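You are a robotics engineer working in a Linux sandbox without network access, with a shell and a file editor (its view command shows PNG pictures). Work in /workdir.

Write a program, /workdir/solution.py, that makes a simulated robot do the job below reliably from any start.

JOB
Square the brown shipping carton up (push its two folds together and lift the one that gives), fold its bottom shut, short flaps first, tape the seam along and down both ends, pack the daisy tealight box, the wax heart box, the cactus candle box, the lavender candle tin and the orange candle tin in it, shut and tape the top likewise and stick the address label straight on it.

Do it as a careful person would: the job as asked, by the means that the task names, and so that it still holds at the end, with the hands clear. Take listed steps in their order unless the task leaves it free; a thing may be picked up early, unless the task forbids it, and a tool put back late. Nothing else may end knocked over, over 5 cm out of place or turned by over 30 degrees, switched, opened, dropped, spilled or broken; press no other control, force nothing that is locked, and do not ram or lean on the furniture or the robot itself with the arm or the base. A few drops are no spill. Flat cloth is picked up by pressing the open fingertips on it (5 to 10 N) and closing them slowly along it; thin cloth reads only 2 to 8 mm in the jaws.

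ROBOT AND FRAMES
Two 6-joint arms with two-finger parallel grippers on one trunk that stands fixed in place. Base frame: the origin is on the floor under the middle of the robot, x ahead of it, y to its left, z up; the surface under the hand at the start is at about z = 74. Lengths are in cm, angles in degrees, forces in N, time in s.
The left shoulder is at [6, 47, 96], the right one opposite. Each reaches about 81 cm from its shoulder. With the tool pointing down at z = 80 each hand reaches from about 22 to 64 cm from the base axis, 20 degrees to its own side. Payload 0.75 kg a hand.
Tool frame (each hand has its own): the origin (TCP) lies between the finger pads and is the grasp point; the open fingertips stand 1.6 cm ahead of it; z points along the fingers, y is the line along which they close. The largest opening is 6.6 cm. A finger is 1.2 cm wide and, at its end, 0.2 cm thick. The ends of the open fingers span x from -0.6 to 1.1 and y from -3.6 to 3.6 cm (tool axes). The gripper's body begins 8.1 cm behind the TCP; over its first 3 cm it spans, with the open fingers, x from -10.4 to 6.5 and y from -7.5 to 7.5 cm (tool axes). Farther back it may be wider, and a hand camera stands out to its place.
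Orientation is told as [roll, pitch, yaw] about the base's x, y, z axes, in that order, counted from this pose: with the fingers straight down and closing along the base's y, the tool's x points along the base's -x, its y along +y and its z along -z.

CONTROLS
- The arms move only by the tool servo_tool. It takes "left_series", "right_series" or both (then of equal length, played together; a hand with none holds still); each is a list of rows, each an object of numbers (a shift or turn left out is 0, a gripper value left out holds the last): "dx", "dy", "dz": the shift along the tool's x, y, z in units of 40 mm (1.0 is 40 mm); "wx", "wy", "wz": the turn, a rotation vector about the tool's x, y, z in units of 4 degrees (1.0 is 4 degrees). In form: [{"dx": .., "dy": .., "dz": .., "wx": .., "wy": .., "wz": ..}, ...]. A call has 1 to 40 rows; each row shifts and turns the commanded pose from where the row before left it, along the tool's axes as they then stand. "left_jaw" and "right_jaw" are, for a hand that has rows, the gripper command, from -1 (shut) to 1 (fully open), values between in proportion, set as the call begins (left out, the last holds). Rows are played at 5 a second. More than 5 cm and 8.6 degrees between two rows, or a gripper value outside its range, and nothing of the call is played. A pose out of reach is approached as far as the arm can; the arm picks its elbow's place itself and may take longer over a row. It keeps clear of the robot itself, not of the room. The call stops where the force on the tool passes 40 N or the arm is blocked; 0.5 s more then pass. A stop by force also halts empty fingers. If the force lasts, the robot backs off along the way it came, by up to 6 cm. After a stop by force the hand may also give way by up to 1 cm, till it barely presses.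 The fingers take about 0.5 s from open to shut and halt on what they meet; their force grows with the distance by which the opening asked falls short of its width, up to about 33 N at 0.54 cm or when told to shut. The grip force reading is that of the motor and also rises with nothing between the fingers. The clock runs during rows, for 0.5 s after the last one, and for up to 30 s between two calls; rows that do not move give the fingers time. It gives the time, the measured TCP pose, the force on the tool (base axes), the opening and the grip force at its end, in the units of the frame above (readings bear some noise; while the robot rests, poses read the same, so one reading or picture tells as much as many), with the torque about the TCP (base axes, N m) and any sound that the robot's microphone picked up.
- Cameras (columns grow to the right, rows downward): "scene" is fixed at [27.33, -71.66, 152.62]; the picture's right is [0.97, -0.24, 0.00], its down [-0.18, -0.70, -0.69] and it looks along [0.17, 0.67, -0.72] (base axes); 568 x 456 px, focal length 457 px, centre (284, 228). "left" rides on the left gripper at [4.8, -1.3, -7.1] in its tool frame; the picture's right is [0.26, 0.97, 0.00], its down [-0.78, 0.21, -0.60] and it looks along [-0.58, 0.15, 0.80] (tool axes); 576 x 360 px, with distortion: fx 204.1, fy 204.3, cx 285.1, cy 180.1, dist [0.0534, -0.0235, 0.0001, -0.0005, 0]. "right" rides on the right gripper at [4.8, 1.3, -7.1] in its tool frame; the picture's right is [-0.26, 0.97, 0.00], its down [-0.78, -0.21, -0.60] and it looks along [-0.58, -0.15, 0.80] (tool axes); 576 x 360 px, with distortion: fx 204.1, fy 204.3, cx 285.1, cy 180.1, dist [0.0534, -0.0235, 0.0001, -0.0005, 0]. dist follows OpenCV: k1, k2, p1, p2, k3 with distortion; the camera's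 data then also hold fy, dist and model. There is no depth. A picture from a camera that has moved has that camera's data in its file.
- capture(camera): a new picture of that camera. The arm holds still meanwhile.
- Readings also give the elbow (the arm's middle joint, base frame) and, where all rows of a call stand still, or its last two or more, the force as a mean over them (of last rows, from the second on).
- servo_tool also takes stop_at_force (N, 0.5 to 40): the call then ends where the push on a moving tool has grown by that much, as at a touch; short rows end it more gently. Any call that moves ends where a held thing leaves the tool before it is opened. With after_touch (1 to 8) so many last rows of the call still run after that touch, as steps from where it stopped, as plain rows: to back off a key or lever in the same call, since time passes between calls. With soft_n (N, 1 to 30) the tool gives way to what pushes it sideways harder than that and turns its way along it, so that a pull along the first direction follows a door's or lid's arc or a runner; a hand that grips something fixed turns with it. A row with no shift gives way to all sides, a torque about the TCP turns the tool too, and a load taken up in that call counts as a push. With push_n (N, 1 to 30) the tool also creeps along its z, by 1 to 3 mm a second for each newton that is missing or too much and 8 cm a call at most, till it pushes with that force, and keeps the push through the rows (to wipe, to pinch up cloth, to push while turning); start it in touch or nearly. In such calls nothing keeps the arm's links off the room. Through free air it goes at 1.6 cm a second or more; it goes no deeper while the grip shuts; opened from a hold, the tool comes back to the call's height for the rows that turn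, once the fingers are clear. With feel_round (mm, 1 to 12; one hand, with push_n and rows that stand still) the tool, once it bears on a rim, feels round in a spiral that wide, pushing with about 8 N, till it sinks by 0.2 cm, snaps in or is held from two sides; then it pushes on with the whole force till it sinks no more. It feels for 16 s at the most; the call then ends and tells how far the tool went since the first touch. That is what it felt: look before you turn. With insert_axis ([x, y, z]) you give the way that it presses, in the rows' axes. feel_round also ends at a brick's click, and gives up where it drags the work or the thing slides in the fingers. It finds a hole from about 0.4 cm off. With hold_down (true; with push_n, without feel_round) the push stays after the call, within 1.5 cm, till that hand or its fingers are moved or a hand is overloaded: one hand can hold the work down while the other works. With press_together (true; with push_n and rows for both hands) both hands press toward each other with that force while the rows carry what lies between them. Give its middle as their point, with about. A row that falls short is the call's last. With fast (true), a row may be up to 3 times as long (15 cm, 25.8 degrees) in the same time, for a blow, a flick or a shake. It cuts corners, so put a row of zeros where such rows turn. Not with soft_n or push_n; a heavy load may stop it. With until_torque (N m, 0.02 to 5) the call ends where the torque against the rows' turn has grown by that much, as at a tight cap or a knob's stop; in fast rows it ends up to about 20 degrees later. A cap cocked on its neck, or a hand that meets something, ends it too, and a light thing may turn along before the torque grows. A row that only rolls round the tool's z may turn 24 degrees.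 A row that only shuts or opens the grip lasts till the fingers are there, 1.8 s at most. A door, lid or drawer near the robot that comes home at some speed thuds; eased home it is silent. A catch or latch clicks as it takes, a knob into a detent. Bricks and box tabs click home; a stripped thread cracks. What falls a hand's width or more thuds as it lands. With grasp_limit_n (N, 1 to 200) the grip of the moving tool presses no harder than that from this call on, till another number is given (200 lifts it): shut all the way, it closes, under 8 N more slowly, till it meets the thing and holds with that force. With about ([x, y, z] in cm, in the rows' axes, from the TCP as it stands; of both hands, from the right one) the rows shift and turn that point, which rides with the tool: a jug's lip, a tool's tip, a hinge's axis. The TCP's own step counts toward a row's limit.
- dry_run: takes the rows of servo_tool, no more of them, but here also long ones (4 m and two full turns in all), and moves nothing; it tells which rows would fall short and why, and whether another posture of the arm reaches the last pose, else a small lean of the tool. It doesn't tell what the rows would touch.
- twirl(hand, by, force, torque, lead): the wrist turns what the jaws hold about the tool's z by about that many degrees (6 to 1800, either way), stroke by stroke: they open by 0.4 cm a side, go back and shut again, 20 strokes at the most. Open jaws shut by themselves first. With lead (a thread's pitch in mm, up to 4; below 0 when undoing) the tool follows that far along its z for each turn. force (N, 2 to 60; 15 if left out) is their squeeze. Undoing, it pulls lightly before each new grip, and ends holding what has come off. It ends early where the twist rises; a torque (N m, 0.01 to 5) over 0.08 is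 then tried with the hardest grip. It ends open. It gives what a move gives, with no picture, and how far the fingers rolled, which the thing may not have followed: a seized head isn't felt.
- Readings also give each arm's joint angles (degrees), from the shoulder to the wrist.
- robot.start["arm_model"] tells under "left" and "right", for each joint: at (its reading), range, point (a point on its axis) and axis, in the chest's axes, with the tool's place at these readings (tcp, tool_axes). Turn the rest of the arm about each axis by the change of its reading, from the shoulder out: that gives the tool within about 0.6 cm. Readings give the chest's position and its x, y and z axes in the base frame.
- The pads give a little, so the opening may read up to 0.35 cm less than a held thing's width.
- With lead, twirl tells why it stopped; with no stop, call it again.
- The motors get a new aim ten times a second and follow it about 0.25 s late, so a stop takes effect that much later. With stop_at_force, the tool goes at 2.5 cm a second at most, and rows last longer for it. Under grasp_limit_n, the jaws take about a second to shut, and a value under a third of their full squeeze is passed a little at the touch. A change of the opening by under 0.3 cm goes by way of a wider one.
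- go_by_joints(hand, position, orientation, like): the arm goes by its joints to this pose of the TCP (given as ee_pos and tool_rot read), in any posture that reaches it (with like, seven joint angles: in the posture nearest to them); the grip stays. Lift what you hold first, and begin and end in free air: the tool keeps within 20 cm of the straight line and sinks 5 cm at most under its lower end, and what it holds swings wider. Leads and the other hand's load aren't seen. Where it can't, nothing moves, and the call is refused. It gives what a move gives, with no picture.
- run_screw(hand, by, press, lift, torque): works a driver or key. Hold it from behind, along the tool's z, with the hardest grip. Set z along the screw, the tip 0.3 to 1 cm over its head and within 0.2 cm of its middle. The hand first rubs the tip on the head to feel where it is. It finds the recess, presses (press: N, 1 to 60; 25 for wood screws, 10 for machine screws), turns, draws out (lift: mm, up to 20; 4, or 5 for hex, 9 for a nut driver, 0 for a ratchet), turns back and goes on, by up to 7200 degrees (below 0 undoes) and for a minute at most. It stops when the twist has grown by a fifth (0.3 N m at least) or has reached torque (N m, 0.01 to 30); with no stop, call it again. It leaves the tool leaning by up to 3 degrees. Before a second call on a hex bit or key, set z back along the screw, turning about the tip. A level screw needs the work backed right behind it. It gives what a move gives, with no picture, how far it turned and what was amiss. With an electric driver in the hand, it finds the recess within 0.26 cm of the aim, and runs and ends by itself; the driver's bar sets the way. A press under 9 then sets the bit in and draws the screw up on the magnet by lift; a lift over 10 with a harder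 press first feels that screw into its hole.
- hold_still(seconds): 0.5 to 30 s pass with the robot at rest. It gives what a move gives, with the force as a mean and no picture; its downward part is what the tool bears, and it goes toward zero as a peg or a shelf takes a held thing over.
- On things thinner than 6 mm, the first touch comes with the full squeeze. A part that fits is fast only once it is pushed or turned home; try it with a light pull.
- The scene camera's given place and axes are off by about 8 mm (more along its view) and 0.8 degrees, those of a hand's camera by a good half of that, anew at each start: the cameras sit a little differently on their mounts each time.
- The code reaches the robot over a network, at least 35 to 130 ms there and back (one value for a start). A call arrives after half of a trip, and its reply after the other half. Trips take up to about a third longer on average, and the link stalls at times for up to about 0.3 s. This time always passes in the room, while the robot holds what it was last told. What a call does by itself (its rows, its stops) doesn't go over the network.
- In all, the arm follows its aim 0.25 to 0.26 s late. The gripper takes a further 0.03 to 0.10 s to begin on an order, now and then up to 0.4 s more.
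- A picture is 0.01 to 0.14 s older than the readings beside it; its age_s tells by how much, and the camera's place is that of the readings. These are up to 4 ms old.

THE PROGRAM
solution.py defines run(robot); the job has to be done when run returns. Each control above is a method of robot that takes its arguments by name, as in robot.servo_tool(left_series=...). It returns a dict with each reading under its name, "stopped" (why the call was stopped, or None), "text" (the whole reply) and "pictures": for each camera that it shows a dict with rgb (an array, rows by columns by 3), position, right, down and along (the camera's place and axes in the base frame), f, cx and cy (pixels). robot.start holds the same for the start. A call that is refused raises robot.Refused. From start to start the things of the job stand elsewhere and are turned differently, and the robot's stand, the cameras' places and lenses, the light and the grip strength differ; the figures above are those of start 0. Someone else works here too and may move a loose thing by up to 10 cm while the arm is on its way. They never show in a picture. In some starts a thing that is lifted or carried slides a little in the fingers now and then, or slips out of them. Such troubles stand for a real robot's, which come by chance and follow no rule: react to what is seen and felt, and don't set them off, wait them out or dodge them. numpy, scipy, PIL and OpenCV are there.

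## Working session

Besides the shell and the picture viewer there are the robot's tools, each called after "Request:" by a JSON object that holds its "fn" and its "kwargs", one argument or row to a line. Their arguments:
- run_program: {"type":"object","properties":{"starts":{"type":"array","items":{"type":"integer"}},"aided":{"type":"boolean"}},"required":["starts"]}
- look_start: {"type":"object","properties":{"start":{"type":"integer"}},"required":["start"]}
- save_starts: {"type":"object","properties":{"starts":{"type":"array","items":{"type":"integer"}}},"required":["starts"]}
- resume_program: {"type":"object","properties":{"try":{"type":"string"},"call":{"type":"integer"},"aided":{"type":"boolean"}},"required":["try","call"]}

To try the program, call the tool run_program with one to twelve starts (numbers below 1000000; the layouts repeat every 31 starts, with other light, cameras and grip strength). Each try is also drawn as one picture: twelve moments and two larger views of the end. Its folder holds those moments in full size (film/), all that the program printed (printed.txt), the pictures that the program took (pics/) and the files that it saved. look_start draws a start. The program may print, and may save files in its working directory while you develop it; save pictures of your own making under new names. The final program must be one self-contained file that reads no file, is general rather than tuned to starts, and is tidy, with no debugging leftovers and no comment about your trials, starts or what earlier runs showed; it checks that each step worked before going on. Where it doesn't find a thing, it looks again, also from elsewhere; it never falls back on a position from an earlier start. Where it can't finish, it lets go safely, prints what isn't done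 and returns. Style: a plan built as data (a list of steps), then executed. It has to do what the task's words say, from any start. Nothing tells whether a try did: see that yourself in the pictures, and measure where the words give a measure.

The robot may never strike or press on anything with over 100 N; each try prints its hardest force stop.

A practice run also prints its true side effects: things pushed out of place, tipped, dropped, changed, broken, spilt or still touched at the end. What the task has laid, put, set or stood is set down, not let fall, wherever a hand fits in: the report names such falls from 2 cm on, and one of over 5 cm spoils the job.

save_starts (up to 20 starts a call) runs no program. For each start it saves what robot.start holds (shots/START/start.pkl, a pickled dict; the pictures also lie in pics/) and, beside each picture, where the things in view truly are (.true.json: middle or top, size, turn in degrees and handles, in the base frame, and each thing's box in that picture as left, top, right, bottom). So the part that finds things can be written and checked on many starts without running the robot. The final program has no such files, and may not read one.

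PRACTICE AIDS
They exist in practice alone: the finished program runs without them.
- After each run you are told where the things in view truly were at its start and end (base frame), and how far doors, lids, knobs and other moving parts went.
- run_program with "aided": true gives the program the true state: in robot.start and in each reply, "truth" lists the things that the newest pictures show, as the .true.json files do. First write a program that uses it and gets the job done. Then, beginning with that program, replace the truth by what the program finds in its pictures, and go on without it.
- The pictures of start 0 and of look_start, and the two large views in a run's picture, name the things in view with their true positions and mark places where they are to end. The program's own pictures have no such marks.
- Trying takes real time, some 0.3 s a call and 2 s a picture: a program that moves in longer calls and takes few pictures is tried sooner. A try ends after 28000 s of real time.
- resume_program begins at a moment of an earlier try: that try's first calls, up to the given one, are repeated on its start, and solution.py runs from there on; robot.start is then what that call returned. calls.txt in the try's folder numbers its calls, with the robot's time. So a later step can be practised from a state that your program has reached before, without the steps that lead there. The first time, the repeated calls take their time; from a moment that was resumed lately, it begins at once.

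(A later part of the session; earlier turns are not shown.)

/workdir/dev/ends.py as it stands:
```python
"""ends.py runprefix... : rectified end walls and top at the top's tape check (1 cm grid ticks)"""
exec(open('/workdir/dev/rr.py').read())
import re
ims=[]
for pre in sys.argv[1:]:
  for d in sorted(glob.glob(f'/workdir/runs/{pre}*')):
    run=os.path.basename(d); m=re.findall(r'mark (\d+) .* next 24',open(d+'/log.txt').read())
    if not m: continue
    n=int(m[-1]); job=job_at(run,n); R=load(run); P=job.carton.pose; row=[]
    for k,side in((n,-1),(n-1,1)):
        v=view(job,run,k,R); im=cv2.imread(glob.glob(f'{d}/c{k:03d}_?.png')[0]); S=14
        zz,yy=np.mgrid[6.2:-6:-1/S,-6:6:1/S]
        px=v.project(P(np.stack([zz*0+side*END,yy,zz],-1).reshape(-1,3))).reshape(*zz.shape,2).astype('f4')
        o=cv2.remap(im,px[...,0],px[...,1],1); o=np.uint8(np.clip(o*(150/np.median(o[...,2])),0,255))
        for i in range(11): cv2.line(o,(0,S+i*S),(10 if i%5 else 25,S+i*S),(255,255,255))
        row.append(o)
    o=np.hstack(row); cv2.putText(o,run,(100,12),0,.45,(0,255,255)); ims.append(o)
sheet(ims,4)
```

```bash
cd /workdir && grep -n "TEXT 61[35]" -B6 -A10 runs/111_start212/printed.txt | cut -c1-230 | head -50
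```

```text
(no output)
```

```bash
cd /workdir && python3 dev/ends.py 111; grep -n "TEXT 69[68]" -B5 -A6 runs/111_start209/log.txt | cut -c1-200 | head -40;  grep -n "TEXT 61[35]" -B5 -A6 runs/111_start212/log.txt | cut -c1-200 | head -40; grep -n "TEXT 61[47]" -B5 -A6 runs/111_start220/log.txt | cut -c1-200 | head -40
```

```text
303-#690 tape [  4.4   5.2   0.  -15.    9.    0.7   0. ] est [ 4.2 -1.3  6.7] -14 true [ 5.3 -1.   6.4] -15 rips 1  
304-#691 tape [  7.6   5.2   0.  -15.    9.    0.7   0. ] est [ 7.2 -1.2  6.7] -14 true [ 8.6 -0.9  6.5] -16 rips 1  
305-#692 tape [ 10.6   5.2   0.  -15.    9.    0.7   0. ] est [10.3 -1.4  6.7] -14 true [11.7 -0.7  6.5] -16 rips 1  
306-#694 tape [12.6  2.6 90.  66.   0.   0.   0. ] est [13.6 -2.2  3.2] 66 true [14.3 -1.3  2.1] 63 rips 0  
307-#695 tape [12.4  2.6 90.  66.   5.   0.   0. ] est [12.9 -1.7  3.3] 67 true [14.1 -0.8  1.5] 62 rips 1  
308:  TEXT 696 ['heard: rip, snap, rip']
309-#696 tape [12.4  1.6 90.  65.   6.5  0.7  0. ] est [12.6 -1.8  2.1] 67 true [14.1 -0.9 -0.3] 59 rips 2 SNAP 
310-#697 far wall d=[ 0.6 -0.  -0. ] dyaw=1 tilt 90 lW 90 rW 90 B:?,90,?,? T:90,90,90,90 lag [ 0.3 -0.1  0.1] [ 0.4 -0.4  0. ]
311:  TEXT 698 ['heard: snap, rip']
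312-#698 tape [12.4  1.6 90.  50.   4.5  1.   0. ] est [12.1 -1.7  2.4] 52 true [14.2 -0.8  0.4] 44 rips 1 SNAP 
313-#699 tape [12.4  1.6 90.  42.   4.5  1.   0. ] est [12.1 -1.8  2.3] 44 true [14.3 -0.8  0.6] 37 rips 0 SNAP 
314-   state d=[ 1.2 -0.2 -0. ] dyaw=2 tilt 90 lW 90 rW 90 B:?,90,?,? T:90,90,90,90
315-== mark 701 t=1444.2 cpu=85 next 22: put the tape gun back
316-   find tape g [ 34. -56.] -2 [0.09 0.05 0.4 ] 0.98 1.0
317-   astray [0.2 1.2 0. ] 10
258-#607 tape [  4.4   5.2   0.  -15.    9.    0.7   0. ] est [ 3.9 -1.4  6.3] -13 true [4.9 0.3 6.3] -16 rips 1  
259-#608 tape [  7.6   5.2   0.  -15.    9.    0.7   0. ] est [ 7.  -1.3  6.2] -13 true [8.2 0.2 6.5] -17 rips 1  
260-#609 tape [ 10.6   5.2   0.  -15.    9.    0.7   0. ] est [10.1 -1.4  6.2] -14 true [11.1  0.3  6.5] -17 rips 1  
261-#611 tape [12.6  2.6 90.  66.   0.   0.   0. ] est [13.4 -2.2  2.7] 67 true [14.  -1.   1.4] 63 rips 1  
262-#612 tape [12.4  2.6 90.  66.   5.   0.   0. ] est [12.5 -1.7  2.6] 69 true [13.6 -0.8  0.8] 62 rips 1  
263:  TEXT 613 ['heard: snap, rip']
264-#613 tape [12.4  1.6 90.  65.   6.5  0.7  0. ] est [12.5 -1.8  1.4] 67 true [13.6 -0.8 -0.3] 61 rips 1 SNAP 
265-#614 far wall d=[ 0.   0.5 -0. ] dyaw=1 tilt 90 lW 90 rW 90 B:?,?,?,? T:90,90,90,90 lag [ 0.5 -0.1 -0. ] [ 0.4 -0.3 -0.8]
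266:  TEXT 615 ['heard: snap, rip']
267-#615 tape [12.4  1.6 90.  50.   4.5  1.   0. ] est [12.1 -1.8  1.7] 52 true [13.6 -0.7  0.4] 46 rips 1 SNAP 
268-#616 tape [12.4  1.6 90.  42.   4.5  1.   0. ] est [12.2 -1.8  1.6] 45 true [13.7 -0.7  0.5] 39 rips 0 SNAP 
269-   state d=[ 0.   0.5 -0. ] dyaw=1 tilt 90 lW 90 rW 90 B:?,?,?,? T:90,90,90,90
270-== mark 618 t=1305.8 cpu=69 next 22: put the tape gun back
271-   find tape g [ 40.5 -54.6] 7 [0.08 0.06 0.4 ] 0.98 1.0
272-   astray [ 0.8 -0.4  0. ] 0
262-#605 hang [-0.3  0.  -0.5] [ 0. -1. -0.] 21.3
263-   carton 0 [ 40.1 -16.9] 131 0 [90. 90. 90. 90.] 0.08 0.93
264-   in hand [ 0.09 -0.01 -0.02 -0.05  0.65  0.02]
265-#612 tape ready est [-15.2  -0.5   0.3] -58 true [-14.4  -1.5  -0.2] -58 rips 0   d=[ 0.3 -0.3 -0. ] dyaw=0
266-#613 tape [-12.4   0.4 -90.  -58.    4.    0.    0. ] est [-13.7  -0.8   1. ] -58 true [-13.3  -1.5  -0.3] -55 rips 1  
267:  TEXT 614 ['heard: snap, rip']
268-#614 tape [-12.4   2.2 -90.  -63.    5.    2.    0. ] est [-13.1  -0.5   3.1] -64 true [-13.2  -1.    0.4] -57 rips 1 SNAP 
269-#615 tape [-12.4   3.7 -90.  -63.    5.    2.    0. ] est [-13.2  -0.5   5. ] -64 true [-13.2  -0.5   2.3] -57 rips 0  
270-#616 tape [-11.    6.4   0.  -32.    0.    2.5   0. ] est [-10.   -1.4   8.1] -34 true [-9.7 -1.8  6.8] -32 rips 0  
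271:  TEXT 617 ['heard: snap, rip']
272-#617 tape [-11.3   5.2   0.  -22.    8.    2.    0. ] est [-10.8  -1.3   6.4] -22 true [-8.9 -2.   6.6] -28 rips 1 SNAP 
273-#620 !!TROUBLE the tape has parted tape_seam/stick/roll  d=[ 0.3 -0.3 -0. ] dyaw=0 tilt 90 lW 90 rW 90 B:?,90,?,? T:88,88,53,53
274-   carton 0 [ 40.  -16.6] 131 0 [90. 90. 56. 52.] 0.04 0.89
275-   find tape g [ 47.3 -53.4] 16 [0.15 0.08 0.51] 0.93 0.83
276-   find label  [64.3 18.3] -15 [0.05 0.04 0.54] 0.75 1.0
277-   carton 0 [ 40.3 -16.7] 130 0 [90. 90. 53. 53.] 0.04 0.92
```

View /workdir/tmp/a.png

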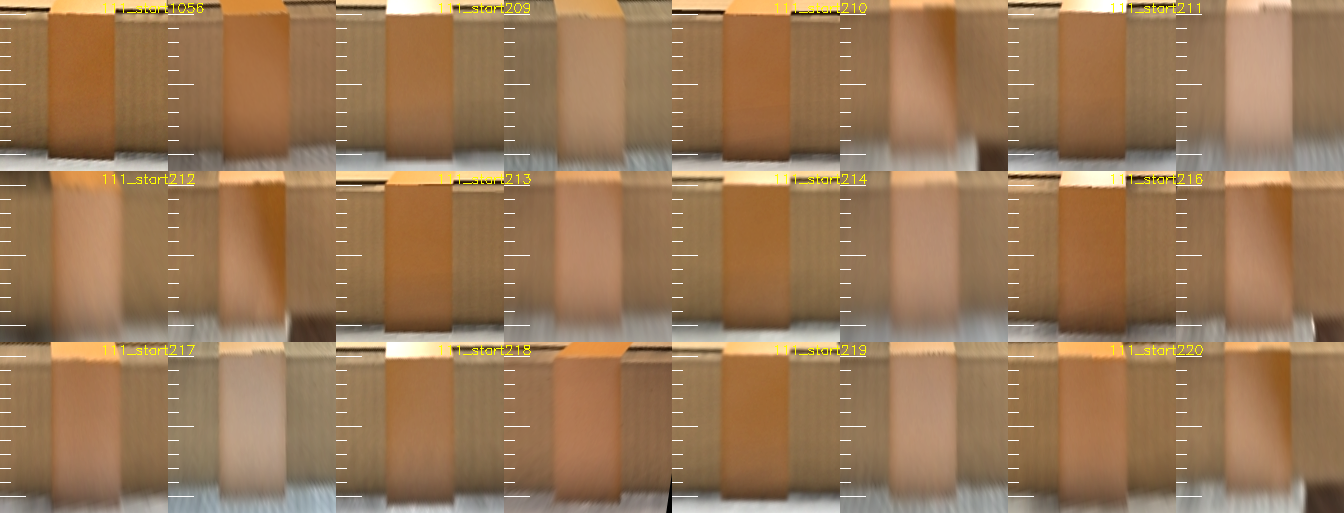

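```bash
cd /workdir && python3 dev/final.py; wc -l solution.py; grep -n -i -E "truth|dbg|log\(|open\(|# dev|pickle|imwrite|imread" solution.py; cp solution.py tmp/clean_112.py; rm -rf tmp/src_112; cp -r src tmp/src_112; ls runs | grep -E "start(22[1-9]|2[3-6][0-9])$"; ls shots | grep -E "^(22[1-9]|2[3-6][0-9])$"
```

```text
unused globals set()
unused attrs set()
unused in search {'score'}
2436 lines -> /workdir/solution.py
2435 solution.py
```

Request:
{"fn": "run_program", "kwargs": {
  "starts": [221,222,223,224,225,226,227,228,229,230,231,232],
  "aided": false
}}

```text
start 221: the program ran to its end; ended at 1436 s after 675 calls; force stops 0; side effects: none; picture: runs/112_start221/film.png
truly, at the start (base frame, cm): brown shipping carton middle [41.4, -9.1, 74.2], turned -90.0 degrees; daisy tealight box middle [45.7, 24.0, 75.2], turned -33.0 degrees; brown shipping carton inside top [36.9, -9.0, 82.8], turned -90.0 degrees; wax heart box middle [33.9, 23.8, 75.3], turned -17.0 degrees; cactus candle box middle [36.0, 11.3, 76.0], turned -90.0 degrees; lavender candle tin middle [45.3, 10.8, 75.9], turned 19.0 degrees; orange candle tin middle [62.4, 26.5, 75.9], turned -16.0 degrees; address label middle [57.6, 14.6, 81.5], turned -102.0 degrees; brown shipping carton left bottom flap middle [32.4, -5.5, 74.9], turned to 0.0 degrees (shut 90.0, open 0.0); brown shipping carton front bottom flap middle [32.0, -9.0, 74.2], turned to 0.0 degrees (shut 90.0, open 0.0); label feeder middle [60.1, 14.0, 77.7], turned -102.0 degrees; brown shipping carton left wall middle [41.4, -5.5, 74.9], turned to 2.0 degrees (shut 90.0, open 0.0); brown shipping carton back bottom flap middle [32.0, -26.0, 75.2], turned to 0.0 degrees (shut 90.0,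 open 0.0); brown shipping carton left top flap middle [50.4, -5.6, 74.9], turned to 0.0 degrees (shut 90.0, open 0.0); brown shipping carton back wall middle [41.3, -26.0, 75.2], turned to 178.0 degrees (shut 90.0, open 0.0); brown shipping carton front top flap middle [50.7, -9.1, 74.2], turned to 0.0 degrees (shut 90.0, open 0.0)
truly, at the end (base frame, cm): brown shipping carton middle [46.9, -11.6, 79.2], turned -50.0 degrees; address label middle [36.1, -18.5, 84.5], turned -140.0 degrees; brown shipping carton back top flap middle [37.0, -20.2, 84.3], turned to 90.3 degrees (shut 90.0, open 0.0); brown shipping carton left top flap middle [35.2, -11.3, 83.9], turned to 90.0 degrees (shut 90.0, open 0.0); brown shipping carton back wall middle [33.7, -23.0, 79.2], turned to 90.4 degrees (shut 90.0, open 0.0); brown shipping carton left wall middle [32.4, -8.0, 79.2], turned to 89.6 degrees (shut 90.0, open 0.0); brown shipping carton front top flap middle [43.6, -14.4, 84.3], turned to 90.2 degrees (shut 90.0, open 0.0); brown shipping carton right top flap middle [45.4, -23.3, 83.9], turned to 90.0 degrees (shut 90.0, open 0.0); brown shipping carton right wall middle [48.2, -26.6, 79.2], turned to 89.6 degrees (shut 90.0, open 0.0)
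truly, parts that move: brown shipping carton left bottom flap turns from 90 (shut) to 0 (open) degrees: 0 at the start, 0 to 150.9 on the way, 89.8 at the end; brown shipping carton front bottom flap turns from 90 (shut) to 0 (open) degrees: 0 at the start, -0.9 to 90.4 on the way, 90 at the end; brown shipping carton left wall turns from 90 (shut) to 0 (open) degrees: 2 at the start, 2 to 135 on the way, 89.6 at the end; brown shipping carton back bottom flap turns from 90 (shut) to 0 (open) degrees: 0 at the start, -0.8 to 90.4 on the way, 90 at the end; brown shipping carton left top flap turns from 90 (shut) to 0 (open) degrees: 0 at the start, 0 to 141.5 on the way, 90 at the end; brown shipping carton back wall turns from 90 (shut) to 0 (open) degrees: 178 at the start, 45 to 178 on the way, 90.4 at the end; brown shipping carton front top flap turns from 90 (shut) to 0 (open) degrees: 0 at the start, -81.8 to 90.3 on the way, 90.2 at the end; brown shipping carton right bottom flap turns from 90 (shut) to 0 (open) degrees: -0 at the start, -0 to 154.1 on the way, 89.7 at the end
Could not pack the wax heart box: a move ended early: stopped in row 3 (left hand): the held thing left the tool; the commanded pose is now the measured one.
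Could not pack the lavender candle tin: the lavender candle tin has been moved.
The carton is packed, taped and labelled.

start 222: the program ran to its end; ended at 1456 s after 679 calls; force stops 0; side effects: none; picture: runs/112_start222/film.png
truly, at the start (base frame, cm): brown shipping carton middle [49.1, -11.5, 74.2], turned -95.0 degrees; daisy tealight box middle [51.1, 17.7, 75.2], turned 110.0 degrees; brown shipping carton inside top [44.7, -11.0, 82.8], turned -95.0 degrees; wax heart box middle [39.2, 19.6, 75.3], turned 85.0 degrees; cactus candle box middle [40.7, 11.1, 76.0], turned 176.0 degrees; lavender candle tin middle [32.8, -4.4, 75.9], turned -4.0 degrees; orange candle tin middle [68.5, 21.3, 75.9], turned 46.0 degrees; address label middle [62.6, 7.4, 81.5], turned -72.0 degrees; brown shipping carton back bottom flap middle [38.1, -27.5, 75.2], turned to 0.0 degrees (shut 90.0, open 0.0); brown shipping carton front bottom flap middle [39.8, -10.6, 74.2], turned to 0.0 degrees (shut 90.0, open 0.0); brown shipping carton left bottom flap middle [40.5, -7.1, 74.9], turned to 0.0 degrees (shut 90.0, open 0.0); brown shipping carton back wall middle [47.5, -28.4, 75.2], turned to 178.0 degrees (shut 90.0, open 0.0); brown shipping carton left wall middle [49.4, -8.0, 74.9], turned to 2.0 degrees (shut 90.0, open 0.0); brown shipping carton back top flap middle [56.8, -29.3, 75.2], turned to 0.0 degrees (shut 90.0, open 0.0); brown shipping carton left top flap middle [58.4, -8.8, 74.9], turned to 0.0 degrees (shut 90.0, open 0.0); brown shipping carton front top flap middle [58.4, -12.4, 74.2], turned to 0.0 degrees (shut 90.0, open 0.0)
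truly, at the end (base frame, cm): brown shipping carton middle [47.2, -11.0, 79.2], turned -49.0 degrees; address label middle [36.0, -17.9, 84.5], turned -140.0 degrees; brown shipping carton right top flap middle [45.8, -22.6, 83.9], turned to 89.9 degrees (shut 90.0, open 0.0); brown shipping carton back top flap middle [37.4, -19.6, 84.3], turned to 90.2 degrees (shut 90.0, open 0.0); red tape gun middle [50.8, -56.5, 76.9], turned 1.0 degrees; brown shipping carton right wall middle [48.6, -25.9, 79.2], turned to 89.6 degrees (shut 90.0, open 0.0); brown shipping carton back wall middle [34.1, -22.4, 79.2], turned to 90.4 degrees (shut 90.0, open 0.0); brown shipping carton front top flap middle [43.9, -13.8, 84.3], turned to 90.2 degrees (shut 90.0, open 0.0); brown shipping carton left top flap middle [35.5, -10.7, 83.9], turned to 89.9 degrees (shut 90.0, open 0.0)
truly, parts that move: brown shipping carton back bottom flap turns from 90 (shut) to 0 (open) degrees: 0 at the start, 0 to 90.3 on the way, 90 at the end; brown shipping carton front bottom flap turns from 90 (shut) to 0 (open) degrees: 0 at the start, 0 to 90.3 on the way, 90 at the end; brown shipping carton left bottom flap turns from 90 (shut) to 0 (open) degrees: 0 at the start, 0 to 146.1 on the way, 89.7 at the end; brown shipping carton back wall turns from 90 (shut) to 0 (open) degrees: 178 at the start, 45 to 178 on the way, 90.4 at the end; brown shipping carton left wall turns from 90 (shut) to 0 (open) degrees: 2 at the start, 2 to 135 on the way, 89.6 at the end; brown shipping carton back top flap turns from 90 (shut) to 0 (open) degrees: 0 at the start, -89.8 to 90.3 on the way, 90.2 at the end; brown shipping carton left top flap turns from 90 (shut) to 0 (open) degrees: 0 at the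 start, 0 to 141.4 on the way, 89.9 at the end; brown shipping carton front top flap turns from 90 (shut) to 0 (open) degrees: 0 at the start, -86.4 to 90.3 on the way, 90.2 at the end
Could not pack the daisy tealight box: the daisy tealight box has been moved.
The carton is packed, taped and labelled.

start 223: the program ran to its end; ended at 1316 s after 637 calls; force stops 0; side effects: none; picture: runs/112_start223/film.png
truly, at the start (base frame, cm): brown shipping carton middle [40.8, -13.6, 74.2], turned -86.0 degrees; daisy tealight box middle [46.2, 21.8, 75.2], turned -91.0 degrees; brown shipping carton inside top [36.3, -13.9, 82.8], turned -86.0 degrees; wax heart box middle [34.6, 19.2, 75.3], turned 26.0 degrees; cactus candle box middle [34.1, 8.0, 76.0], turned -143.0 degrees; lavender candle tin middle [48.3, 7.9, 75.9], turned -92.0 degrees; orange candle tin middle [56.1, 24.3, 75.9], turned 119.0 degrees; address label middle [57.7, 12.3, 81.5], turned -94.0 degrees; brown shipping carton left wall middle [40.6, -10.1, 74.9], turned to 2.0 degrees (shut 90.0, open 0.0); brown shipping carton front bottom flap middle [31.4, -14.2, 74.2], turned to 0.0 degrees (shut 90.0, open 0.0); brown shipping carton left bottom flap middle [31.6, -10.7, 74.9], turned to 0.0 degrees (shut 90.0, open 0.0); brown shipping carton back wall middle [41.9, -30.5, 75.2], turned to 178.0 degrees (shut 90.0, open 0.0); brown shipping carton left top flap middle [49.5, -9.5, 74.9], turned to 0.0 degrees (shut 90.0, open 0.0); brown shipping carton front top flap middle [50.1, -13.0, 74.2], turned to 0.0 degrees (shut 90.0, open 0.0); brown shipping carton back bottom flap middle [32.6, -31.2, 75.2], turned to 0.0 degrees (shut 90.0, open 0.0); brown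 shipping carton right wall middle [42.2, -34.1, 74.5], turned to 2.0 degrees (shut 90.0, open 0.0)
truly, at the end (base frame, cm): brown shipping carton middle [47.4, -11.5, 79.2], turned -49.0 degrees; address label middle [36.4, -18.5, 84.5], turned -138.0 degrees; brown shipping carton back top flap middle [37.6, -20.1, 84.3], turned to 90.2 degrees (shut 90.0, open 0.0); brown shipping carton left top flap middle [35.7, -11.3, 83.9], turned to 90.0 degrees (shut 90.0, open 0.0); brown shipping carton back wall middle [34.3, -23.0, 79.2], turned to 90.3 degrees (shut 90.0, open 0.0); brown shipping carton right top flap middle [46.0, -23.2, 83.9], turned to 90.0 degrees (shut 90.0, open 0.0); brown shipping carton front top flap middle [44.1, -14.4, 84.3], turned to 90.2 degrees (shut 90.0, open 0.0); brown shipping carton left wall middle [32.8, -8.1, 79.2], turned to 89.7 degrees (shut 90.0, open 0.0); brown shipping carton right wall middle [48.8, -26.4, 79.2], turned to 89.7 degrees (shut 90.0, open 0.0)
truly, parts that move: brown shipping carton left wall turns from 90 (shut) to 0 (open) degrees: 2 at the start, 2 to 135 on the way, 89.7 at the end; brown shipping carton front bottom flap turns from 90 (shut) to 0 (open) degrees: 0 at the start, 0 to 90.4 on the way, 90 at the end; brown shipping carton left bottom flap turns from 90 (shut) to 0 (open) degrees: 0 at the start, 0 to 150.6 on the way, 89.7 at the end; brown shipping carton back wall turns from 90 (shut) to 0 (open) degrees: 178 at the start, 45 to 178 on the way, 90.3 at the end; brown shipping carton left top flap turns from 90 (shut) to 0 (open) degrees: 0 at the start, 0 to 141.5 on the way, 90 at the end; brown shipping carton front top flap turns from 90 (shut) to 0 (open) degrees: 0 at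 the start, -84.4 to 90.3 on the way, 90.2 at the end; brown shipping carton back bottom flap turns from 90 (shut) to 0 (open) degrees: 0 at the start, 0 to 90.3 on the way, 90 at the end; brown shipping carton right wall turns from 90 (shut) to 0 (open) degrees: 2 at the start, 2 to 135 on the way, 89.7 at the end
The carton is packed, taped and labelled.

start 224: the program ran to its end; ended at 1372 s after 655 calls; force stops 0; side effects: none; picture: runs/112_start224/film.png
truly, at the start (base frame, cm): brown shipping carton middle [45.7, -11.8, 74.2], turned -80.0 degrees; daisy tealight box middle [44.6, 24.4, 75.2], turned 152.0 degrees; brown shipping carton inside top [41.3, -12.7, 82.8], turned -80.0 degrees; wax heart box middle [60.4, 26.6, 75.3], turned 18.0 degrees; cactus candle box middle [34.3, 10.5, 76.0], turned 175.0 degrees; lavender candle tin middle [46.0, 8.7, 75.9], turned -10.0 degrees; orange candle tin middle [32.1, 21.5, 75.9], turned -123.0 degrees; address label middle [59.7, 12.9, 81.5], turned -77.0 degrees; brown shipping carton left bottom flap middle [36.2, -10.0, 74.9], turned to 0.0 degrees (shut 90.0, open 0.0); brown shipping carton front bottom flap middle [36.5, -13.5, 74.2], turned to 0.0 degrees (shut 90.0, open 0.0); brown shipping carton left wall middle [45.1, -8.4, 74.9], turned to 2.0 degrees (shut 90.0, open 0.0); label feeder middle [62.2, 13.5, 77.7], turned -77.0 degrees; brown shipping carton back bottom flap middle [39.6, -30.3, 75.2], turned to 0.0 degrees (shut 90.0, open 0.0); brown shipping carton left top flap middle [53.9, -6.8, 74.9], turned to 0.0 degrees (shut 90.0, open 0.0); brown shipping carton front top flap middle [54.9, -10.2, 74.2], turned to 0.0 degrees (shut 90.0, open 0.0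); brown shipping carton back wall middle [48.8, -28.6, 75.2], turned to 178.0 degrees (shut 90.0, open 0.0)
truly, at the end (base frame, cm): brown shipping carton middle [47.1, -11.3, 79.2], turned -49.0 degrees; address label middle [36.7, -18.4, 84.5], turned -139.0 degrees; red tape gun middle [46.3, -49.2, 76.9], turned 17.0 degrees; brown shipping carton right top flap middle [45.8, -23.0, 83.9], turned to 90.0 degrees (shut 90.0, open 0.0); brown shipping carton back top flap middle [37.4, -20.0, 84.3], turned to 90.2 degrees (shut 90.0, open 0.0); brown shipping carton right wall middle [48.7, -26.2, 79.2], turned to 89.7 degrees (shut 90.0, open 0.0); brown shipping carton back wall middle [34.2, -22.8, 79.2], turned to 90.3 degrees (shut 90.0, open 0.0); brown shipping carton front top flap middle [43.9, -14.2, 84.3], turned to 90.2 degrees (shut 90.0, open 0.0); brown shipping carton left top flap middle [35.5, -11.2, 83.9], turned to 90.0 degrees (shut 90.0, open 0.0)
truly, parts that move: brown shipping carton left bottom flap turns from 90 (shut) to 0 (open) degrees: 0 at the start, 0 to 149.6 on the way, 89.7 at the end; brown shipping carton front bottom flap turns from 90 (shut) to 0 (open) degrees: 0 at the start, 0 to 90.4 on the way, 90 at the end; brown shipping carton left wall turns from 90 (shut) to 0 (open) degrees: 2 at the start, 2 to 135 on the way, 89.7 at the end; brown shipping carton back bottom flap turns from 90 (shut) to 0 (open) degrees: 0 at the start, 0 to 90.4 on the way, 90 at the end; brown shipping carton left top flap turns from 90 (shut) to 0 (open) degrees: 0 at the start, 0 to 141.4 on the way, 90 at the end; brown shipping carton front top flap turns from 90 (shut) to 0 (open) degrees: 0 at the start, -85 to 90.3 on the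 way, 90.2 at the end; brown shipping carton back wall turns from 90 (shut) to 0 (open) degrees: 178 at the start, 45 to 178 on the way, 90.3 at the end; brown shipping carton back top flap turns from 90 (shut) to 0 (open) degrees: 0 at the start, -87.4 to 90.3 on the way, 90.2 at the end
The carton is packed, taped and labelled.

start 225: the program ran to its end; ended at 1370 s after 644 calls; force stops 0; side effects: none; picture: runs/112_start225/film.png
truly, at the start (base frame, cm): brown shipping carton middle [38.1, -11.1, 74.2], turned -91.0 degrees; daisy tealight box middle [43.0, 19.6, 75.2], turned -132.0 degrees; brown shipping carton inside top [33.6, -11.0, 82.8], turned -91.0 degrees; wax heart box middle [33.2, 24.3, 75.3], turned -93.0 degrees; cactus candle box middle [37.4, 7.6, 76.0], turned -27.0 degrees; lavender candle tin middle [45.5, 7.5, 75.9], turned -91.0 degrees; orange candle tin middle [58.1, 24.0, 75.9], turned 156.0 degrees; address label middle [58.8, 10.9, 81.5], turned -98.0 degrees; brown shipping carton left wall middle [38.1, -7.6, 74.9], turned to 2.0 degrees (shut 90.0, open 0.0); brown shipping carton left bottom flap middle [29.1, -7.5, 74.9], turned to 0.0 degrees (shut 90.0, open 0.0); brown shipping carton front bottom flap middle [28.7, -11.0, 74.2], turned to 0.0 degrees (shut 90.0, open 0.0); brown shipping carton left top flap middle [47.1, -7.7, 74.9], turned to 0.0 degrees (shut 90.0, open 0.0); brown shipping carton front top flap middle [47.5, -11.2, 74.2], turned to 0.0 degrees (shut 90.0, open 0.0); label feeder middle [61.4, 10.5, 77.7], turned -98.0 degrees; brown shipping carton back wall middle [37.9, -28.1, 75.2], turned to 178.0 degrees (shut 90.0, open 0.0); brown shipping carton back bottom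 flap middle [28.5, -28.0, 75.2], turned to 0.0 degrees (shut 90.0, open 0.0)
truly, at the end (base frame, cm): brown shipping carton middle [46.2, -11.6, 79.2], turned -48.0 degrees; address label middle [35.7, -18.8, 84.5], turned -138.0 degrees; brown shipping carton right top flap middle [45.1, -23.3, 83.9], turned to 90.0 degrees (shut 90.0, open 0.0); brown shipping carton back top flap middle [36.6, -20.4, 84.3], turned to 90.2 degrees (shut 90.0, open 0.0); red tape gun middle [50.1, -53.6, 76.9], turned 12.0 degrees; brown shipping carton back wall middle [33.5, -23.3, 79.2], turned to 90.4 degrees (shut 90.0, open 0.0); brown shipping carton right wall middle [48.0, -26.5, 79.2], turned to 89.6 degrees (shut 90.0, open 0.0); brown shipping carton front top flap middle [43.0, -14.5, 84.3], turned to 90.2 degrees (shut 90.0, open 0.0); brown shipping carton left top flap middle [34.6, -11.6, 83.9], turned to 90.0 degrees (shut 90.0, open 0.0)
truly, parts that move: brown shipping carton left wall turns from 90 (shut) to 0 (open) degrees: 2 at the start, 2 to 135 on the way, 89.6 at the end; brown shipping carton left bottom flap turns from 90 (shut) to 0 (open) degrees: 0 at the start, 0 to 150.6 on the way, 89.7 at the end; brown shipping carton front bottom flap turns from 90 (shut) to 0 (open) degrees: 0 at the start, -1.5 to 90.4 on the way, 90 at the end; brown shipping carton left top flap turns from 90 (shut) to 0 (open) degrees: 0 at the start, 0 to 141.5 on the way, 90 at the end; brown shipping carton front top flap turns from 90 (shut) to 0 (open) degrees: 0 at the start, -82.6 to 90.3 on the way, 90.2 at the end; brown shipping carton back wall turns from 90 (shut) to 0 (open) degrees: 178 at the start, 45 to 178 on the way, 90.4 at the end; brown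 shipping carton back bottom flap turns from 90 (shut) to 0 (open) degrees: 0 at the start, -1.5 to 90.4 on the way, 90 at the end; brown shipping carton back top flap turns from 90 (shut) to 0 (open) degrees: 0 at the start, -89.7 to 90.3 on the way, 90.2 at the end
The carton is packed, taped and labelled.

start 226: the program ran to its end; ended at 1507 s after 704 calls; force stops 0; side effects: none; picture: runs/112_start226/film.png
truly, at the start (base frame, cm): brown shipping carton middle [41.8, -23.6, 74.2], turned -74.0 degrees; daisy tealight box middle [39.7, 15.6, 75.2], turned 93.0 degrees; brown shipping carton inside top [37.5, -24.8, 82.8], turned -74.0 degrees; wax heart box middle [30.1, 13.8, 75.3], turned -80.0 degrees; cactus candle box middle [31.2, 2.4, 76.0], turned -76.0 degrees; lavender candle tin middle [45.0, 0.9, 75.9], turned -30.0 degrees; orange candle tin middle [56.1, 13.6, 75.9], turned -94.0 degrees; address label middle [56.6, 1.5, 81.5], turned -91.0 degrees; brown shipping carton front bottom flap middle [32.8, -26.2, 74.2], turned to 0.0 degrees (shut 90.0, open 0.0); brown shipping carton left wall middle [40.8, -20.2, 74.9], turned to 2.0 degrees (shut 90.0, open 0.0); brown shipping carton left bottom flap middle [32.2, -22.8, 74.9], turned to 0.0 degrees (shut 90.0, open 0.0); brown shipping carton back wall middle [46.6, -39.9, 75.2], turned to 178.0 degrees (shut 90.0, open 0.0); brown shipping carton back bottom flap middle [37.6, -42.5, 75.2], turned to 0.0 degrees (shut 90.0, open 0.0); brown shipping carton left top flap middle [49.4, -17.7, 74.9], turned to 0.0 degrees (shut 90.0, open 0.0); brown shipping carton front top flap middle [50.8, -20.9, 74.2], turned to 0.0 degrees (shut 90.0, open 0.0);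 brown shipping carton back top flap middle [55.6, -37.2, 75.2], turned to 0.0 degrees (shut 90.0, open 0.0)
truly, at the end (base frame, cm): brown shipping carton middle [46.7, -11.1, 79.2], turned -49.0 degrees; address label middle [36.0, -17.9, 84.5], turned -139.0 degrees; brown shipping carton left top flap middle [35.0, -10.9, 83.9], turned to 90.0 degrees (shut 90.0, open 0.0); brown shipping carton back top flap middle [36.8, -19.7, 84.3], turned to 90.3 degrees (shut 90.0, open 0.0); brown shipping carton back wall middle [33.6, -22.5, 79.2], turned to 90.1 degrees (shut 90.0, open 0.0); brown shipping carton left wall middle [32.1, -7.6, 79.2], turned to 89.9 degrees (shut 90.0, open 0.0); brown shipping carton front top flap middle [43.4, -14.0, 84.3], turned to 90.2 degrees (shut 90.0, open 0.0); brown shipping carton right top flap middle [45.3, -22.8, 83.9], turned to 90.0 degrees (shut 90.0, open 0.0)
truly, parts that move: brown shipping carton front bottom flap turns from 90 (shut) to 0 (open) degrees: 0 at the start, 0 to 90.4 on the way, 90 at the end; brown shipping carton left wall turns from 90 (shut) to 0 (open) degrees: 2 at the start, 2 to 135 on the way, 89.9 at the end; brown shipping carton left bottom flap turns from 90 (shut) to 0 (open) degrees: 0 at the start, 0 to 146.5 on the way, 89.7 at the end; brown shipping carton back wall turns from 90 (shut) to 0 (open) degrees: 178 at the start, 45 to 178 on the way, 90.1 at the end; brown shipping carton back bottom flap turns from 90 (shut) to 0 (open) degrees: 0 at the start, 0 to 90.4 on the way, 90 at the end; brown shipping carton left top flap turns from 90 (shut) to 0 (open) degrees: 0 at the start, 0 to 141.5 on the way, 90 at the end; brown shipping carton front top flap turns from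 90 (shut) to 0 (open) degrees: 0 at the start, -84.5 to 90.3 on the way, 90.2 at the end; brown shipping carton back top flap turns from 90 (shut) to 0 (open) degrees: 0 at the start, -91 to 90.3 on the way, 90.3 at the end
Could not pack the orange candle tin: a move ended early: stopped in row 16 (left hand): the held thing left the tool; the commanded pose is now the measured one.
Could not pack the orange candle tin: a move ended early: stopped in row 13 (right hand): the held thing left the tool; the commanded pose is now the measured one.
The carton is packed, taped and labelled.

start 227: the program ran to its end; ended at 1470 s after 684 calls; force stops 0; side effects: none; picture: runs/112_start227/film.png
truly, at the start (base frame, cm): brown shipping carton middle [49.8, -3.5, 74.2], turned -90.0 degrees; daisy tealight box middle [45.3, 27.0, 75.2], turned -87.0 degrees; brown shipping carton inside top [45.3, -3.5, 82.8], turned -90.0 degrees; wax heart box middle [37.3, 30.6, 75.3], turned -7.0 degrees; cactus candle box middle [32.7, 14.9, 76.0], turned -177.0 degrees; lavender candle tin middle [47.9, 13.5, 75.9], turned 88.0 degrees; orange candle tin middle [59.6, 30.8, 75.9], turned 119.0 degrees; address label middle [60.8, 18.0, 81.5], turned -90.0 degrees; brown shipping carton left bottom flap middle [40.8, 0.0, 74.9], turned to 0.0 degrees (shut 90.0, open 0.0); brown shipping carton front bottom flap middle [40.4, -3.5, 74.2], turned to 0.0 degrees (shut 90.0, open 0.0); label feeder middle [63.4, 18.0, 77.7], turned -90.0 degrees; brown shipping carton back bottom flap middle [40.4, -20.5, 75.2], turned to 0.0 degrees (shut 90.0, open 0.0); brown shipping carton left wall middle [49.8, 0.0, 74.9], turned to 2.0 degrees (shut 90.0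, open 0.0); brown shipping carton right bottom flap middle [40.8, -24.0, 74.5], turned to -0.0 degrees (shut 90.0, open 0.0); brown shipping carton back wall middle [49.8, -20.5, 75.2], turned to 178.0 degrees (shut 90.0, open 0.0); brown shipping carton right wall middle [49.8, -24.0, 74.5], turned to 2.0 degrees (shut 90.0, open 0.0)
truly, at the end (base frame, cm): brown shipping carton middle [47.0, -11.1, 79.2], turned -49.0 degrees; address label middle [36.2, -18.3, 84.5], turned -138.0 degrees; brown shipping carton back top flap middle [37.2, -19.8, 84.3], turned to 90.2 degrees (shut 90.0, open 0.0); brown shipping carton left top flap middle [35.3, -10.9, 83.9], turned to 90.0 degrees (shut 90.0, open 0.0); brown shipping carton back wall middle [34.0, -22.6, 79.2], turned to 90.3 degrees (shut 90.0, open 0.0); brown shipping carton left wall middle [32.5, -7.7, 79.2], turned to 89.7 degrees (shut 90.0, open 0.0); brown shipping carton front top flap middle [43.8, -14.0, 84.3], turned to 90.2 degrees (shut 90.0, open 0.0); brown shipping carton right top flap middle [45.6, -22.8, 83.9], turned to 90.0 degrees (shut 90.0, open 0.0)
truly, parts that move: brown shipping carton left bottom flap turns from 90 (shut) to 0 (open) degrees: 0 at the start, 0 to 150.1 on the way, 89.8 at the end; brown shipping carton front bottom flap turns from 90 (shut) to 0 (open) degrees: 0 at the start, -0.9 to 90.4 on the way, 90 at the end; brown shipping carton back bottom flap turns from 90 (shut) to 0 (open) degrees: 0 at the start, -1.1 to 90.3 on the way, 90 at the end; brown shipping carton left wall turns from 90 (shut) to 0 (open) degrees: 2 at the start, 2 to 135 on the way, 89.7 at the end; brown shipping carton right bottom flap turns from 90 (shut) to 0 (open)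 degrees: -0 at the start, -0 to 148.3 on the way, 89.8 at the end; brown shipping carton back wall turns from 90 (shut) to 0 (open) degrees: 178 at the start, 45 to 178 on the way, 90.3 at the end; brown shipping carton right wall turns from 90 (shut) to 0 (open) degrees: 2 at the start, 2 to 92.5 on the way, 89.7 at the end; brown shipping carton left top flap turns from 90 (shut) to 0 (open) degrees: 0 at the start, 0 to 141.5 on the way, 90 at the end
Could not tape the bottom: a move ended early: stopped in row 9 (right hand): the held thing left the tool; the commanded pose is now the measured one.
The carton is packed, taped and labelled.

start 228: the program ran to its end; ended at 1361 s after 650 calls; force stops 0; side effects: none; picture: runs/112_start228/film.png
truly, at the start (base frame, cm): brown shipping carton middle [41.7, -11.5, 74.2], turned -84.0 degrees; daisy tealight box middle [42.2, 21.9, 75.2], turned -75.0 degrees; brown shipping carton inside top [37.3, -11.9, 82.8], turned -84.0 degrees; wax heart box middle [33.7, 25.1, 75.3], turned -82.0 degrees; cactus candle box middle [31.8, 11.5, 76.0], turned -38.0 degrees; lavender candle tin middle [46.2, 9.4, 75.9], turned -85.0 degrees; orange candle tin middle [59.5, 24.9, 75.9], turned 122.0 degrees; address label middle [57.1, 12.1, 81.5], turned -80.0 degrees; brown shipping carton left bottom flap middle [32.4, -8.9, 74.9], turned to 0.0 degrees (shut 90.0, open 0.0); brown shipping carton front bottom flap middle [32.4, -12.4, 74.2], turned to 0.0 degrees (shut 90.0, open 0.0); brown shipping carton left wall middle [41.4, -8.0, 74.9], turned to 2.0 degrees (shut 90.0, open 0.0); brown shipping carton left top flap middle [50.3, -7.1, 74.9], turned to 0.0 degrees (shut 90.0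, open 0.0); brown shipping carton front top flap middle [51.1, -10.6, 74.2], turned to 0.0 degrees (shut 90.0, open 0.0); brown shipping carton back bottom flap middle [34.0, -29.3, 75.2], turned to 0.0 degrees (shut 90.0, open 0.0); brown shipping carton back wall middle [43.4, -28.4, 75.2], turned to 178.0 degrees (shut 90.0, open 0.0); brown shipping carton back top flap middle [52.7, -27.5, 75.2], turned to 0.0 degrees (shut 90.0, open 0.0)
truly, at the end (base frame, cm): brown shipping carton middle [46.3, -11.5, 79.2], turned -48.0 degrees; address label middle [35.9, -18.4, 84.5], turned -138.0 degrees; brown shipping carton back top flap middle [36.6, -20.2, 84.3], turned to 90.2 degrees (shut 90.0, open 0.0); brown shipping carton left top flap middle [34.6, -11.4, 83.9], turned to 89.9 degrees (shut 90.0, open 0.0); brown shipping carton back wall middle [33.3, -23.1, 79.2], turned to 90.3 degrees (shut 90.0, open 0.0); brown shipping carton left wall middle [31.7, -8.2, 79.2], turned to 89.7 degrees (shut 90.0, open 0.0); brown shipping carton front top flap middle [43.0, -14.3, 84.3], turned to 90.2 degrees (shut 90.0, open 0.0); brown shipping carton right top flap middle [45.0, -23.1, 83.9], turned to 89.9 degrees (shut 90.0, open 0.0)
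truly, parts that move: brown shipping carton left bottom flap turns from 90 (shut) to 0 (open) degrees: 0 at the start, 0 to 150 on the way, 89.8 at the end; brown shipping carton front bottom flap turns from 90 (shut) to 0 (open) degrees: 0 at the start, -0.5 to 90.3 on the way, 90 at the end; brown shipping carton left wall turns from 90 (shut) to 0 (open) degrees: 2 at the start, 2 to 135 on the way, 89.7 at the end; brown shipping carton left top flap turns from 90 (shut) to 0 (open) degrees: 0 at the start, 0 to 141.4 on the way, 89.9 at the end; brown shipping carton front top flap turns from 90 (shut) to 0 (open) degrees: 0 at the start, -83.2 to 90.3 on the way, 90.2 at the end; brown shipping carton back bottom flap turns from 90 (shut) to 0 (open) degrees: 0 at the start, -0.7 to 90.3 on the way, 90 at the end; brown shipping carton back wall turns from 90 (shut) to 0 (open) degrees: 178 at the start, 45 to 178 on the way, 90.3 at the end; brown shipping carton back top flap turns from 90 (shut) to 0 (open) degrees: 0 at the start, -89.8 to 90.3 on the way, 90.2 at the end
Could not pack the daisy tealight box: the daisy tealight box has been moved.
The carton is packed, taped and labelled.

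start 229: the program ran to its end; ended at 1381 s after 675 calls; force stops 0; side effects: none; picture: runs/112_start229/film.png
truly, at the start (base frame, cm): daisy tealight box middle [43.0, 14.9, 75.2], turned -172.0 degrees; brown shipping carton inside top [40.4, -8.4, 82.8], turned -105.0 degrees; wax heart box middle [32.3, 22.8, 75.3], turned -4.0 degrees; cactus candle box middle [32.9, 12.4, 76.0], turned -24.0 degrees; lavender candle tin middle [59.4, 24.7, 75.9], turned 23.0 degrees; orange candle tin middle [49.1, 26.1, 75.9], turned 106.0 degrees; address label middle [57.3, 11.5, 81.5], turned -84.0 degrees; brown shipping carton front bottom flap middle [35.7, -7.1, 74.2], turned to 0.0 degrees (shut 90.0, open 0.0); brown shipping carton left bottom flap middle [37.0, -3.8, 74.9], turned to 0.0 degrees (shut 90.0, open 0.0); brown shipping carton back bottom flap middle [31.2, -23.5, 75.2], turned to 0.0 degrees (shut 90.0, open 0.0); brown shipping carton left wall middle [45.7, -6.2, 74.9], turned to 2.0 degrees (shut 90.0, open 0.0); brown shipping carton back wall middle [40.3, -26.0, 75.2], turned to 178.0 degrees (shut 90.0, open 0.0); brown shipping carton right bottom flap middle [30.7, -27.0, 74.5], turned to -0.0 degrees (shut 90.0, open 0.0); brown shipping carton right wall middle [39.3, -29.4, 74.5], turned to 2.0 degrees (shut 90.0, open 0.0); brown shipping carton left top flap middle [54.3, -8.5, 74.9], turned to 0.0 degrees (shut 90.0, open 0.0); brown shipping carton front top flap middle [53.8, -12.0, 74.2], turned to 0.0 degrees (shut 90.0, open 0.0)
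truly, at the end (base frame, cm): brown shipping carton middle [47.1, -11.2, 79.2], turned -49.0 degrees; address label middle [36.3, -18.1, 84.5], turned -138.0 degrees; brown shipping carton back top flap middle [37.2, -19.7, 84.3], turned to 90.3 degrees (shut 90.0, open 0.0); brown shipping carton left top flap middle [35.4, -10.9, 83.9], turned to 90.0 degrees (shut 90.0, open 0.0); brown shipping carton back wall middle [34.0, -22.5, 79.2], turned to 90.2 degrees (shut 90.0, open 0.0); brown shipping carton front top flap middle [43.8, -14.0, 84.3], turned to 90.2 degrees (shut 90.0, open 0.0); brown shipping carton left wall middle [32.5, -7.6, 79.2], turned to 89.8 degrees (shut 90.0, open 0.0); brown shipping carton right top flap middle [45.7, -22.8, 83.9], turned to 90.0 degrees (shut 90.0, open 0.0); brown shipping carton right wall middle [48.5, -26.1, 79.2], turned to 89.8 degrees (shut 90.0, open 0.0)
truly, parts that move: brown shipping carton front bottom flap turns from 90 (shut) to 0 (open) degrees: 0 at the start, 0 to 90.3 on the way, 90 at the end; brown shipping carton left bottom flap turns from 90 (shut) to 0 (open) degrees: 0 at the start, 0 to 142.1 on the way, 89.7 at the end; brown shipping carton back bottom flap turns from 90 (shut) to 0 (open) degrees: 0 at the start, 0 to 90.3 on the way, 90 at the end; brown shipping carton left wall turns from 90 (shut) to 0 (open) degrees: 2 at the start, 2 to 135 on the way, 89.8 at the end; brown shipping carton back wall turns from 90 (shut) to 0 (open) degrees: 178 at the start, 45 to 178 on the way, 90.2 at the end; brown shipping carton right bottom flap turns from 90 (shut) to 0 (open) degrees: -0 at the start, -0 to 149.1 on the way, 89.8 at the end; brown shipping carton right wall turns from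 90 (shut) to 0 (open) degrees: 2 at the start, 2 to 135 on the way, 89.8 at the end; brown shipping carton left top flap turns from 90 (shut) to 0 (open) degrees: 0 at the start, 0 to 141.6 on the way, 90 at the end
Could not pack the daisy tealight box: the daisy tealight box has been moved.
Could not pack the daisy tealight box: the daisy tealight box has been moved.
The carton is packed, taped and labelled.

start 230: the program ran to its end; ended at 1435 s after 662 calls; force stops 0; side effects: none; picture: runs/112_start230/film.png
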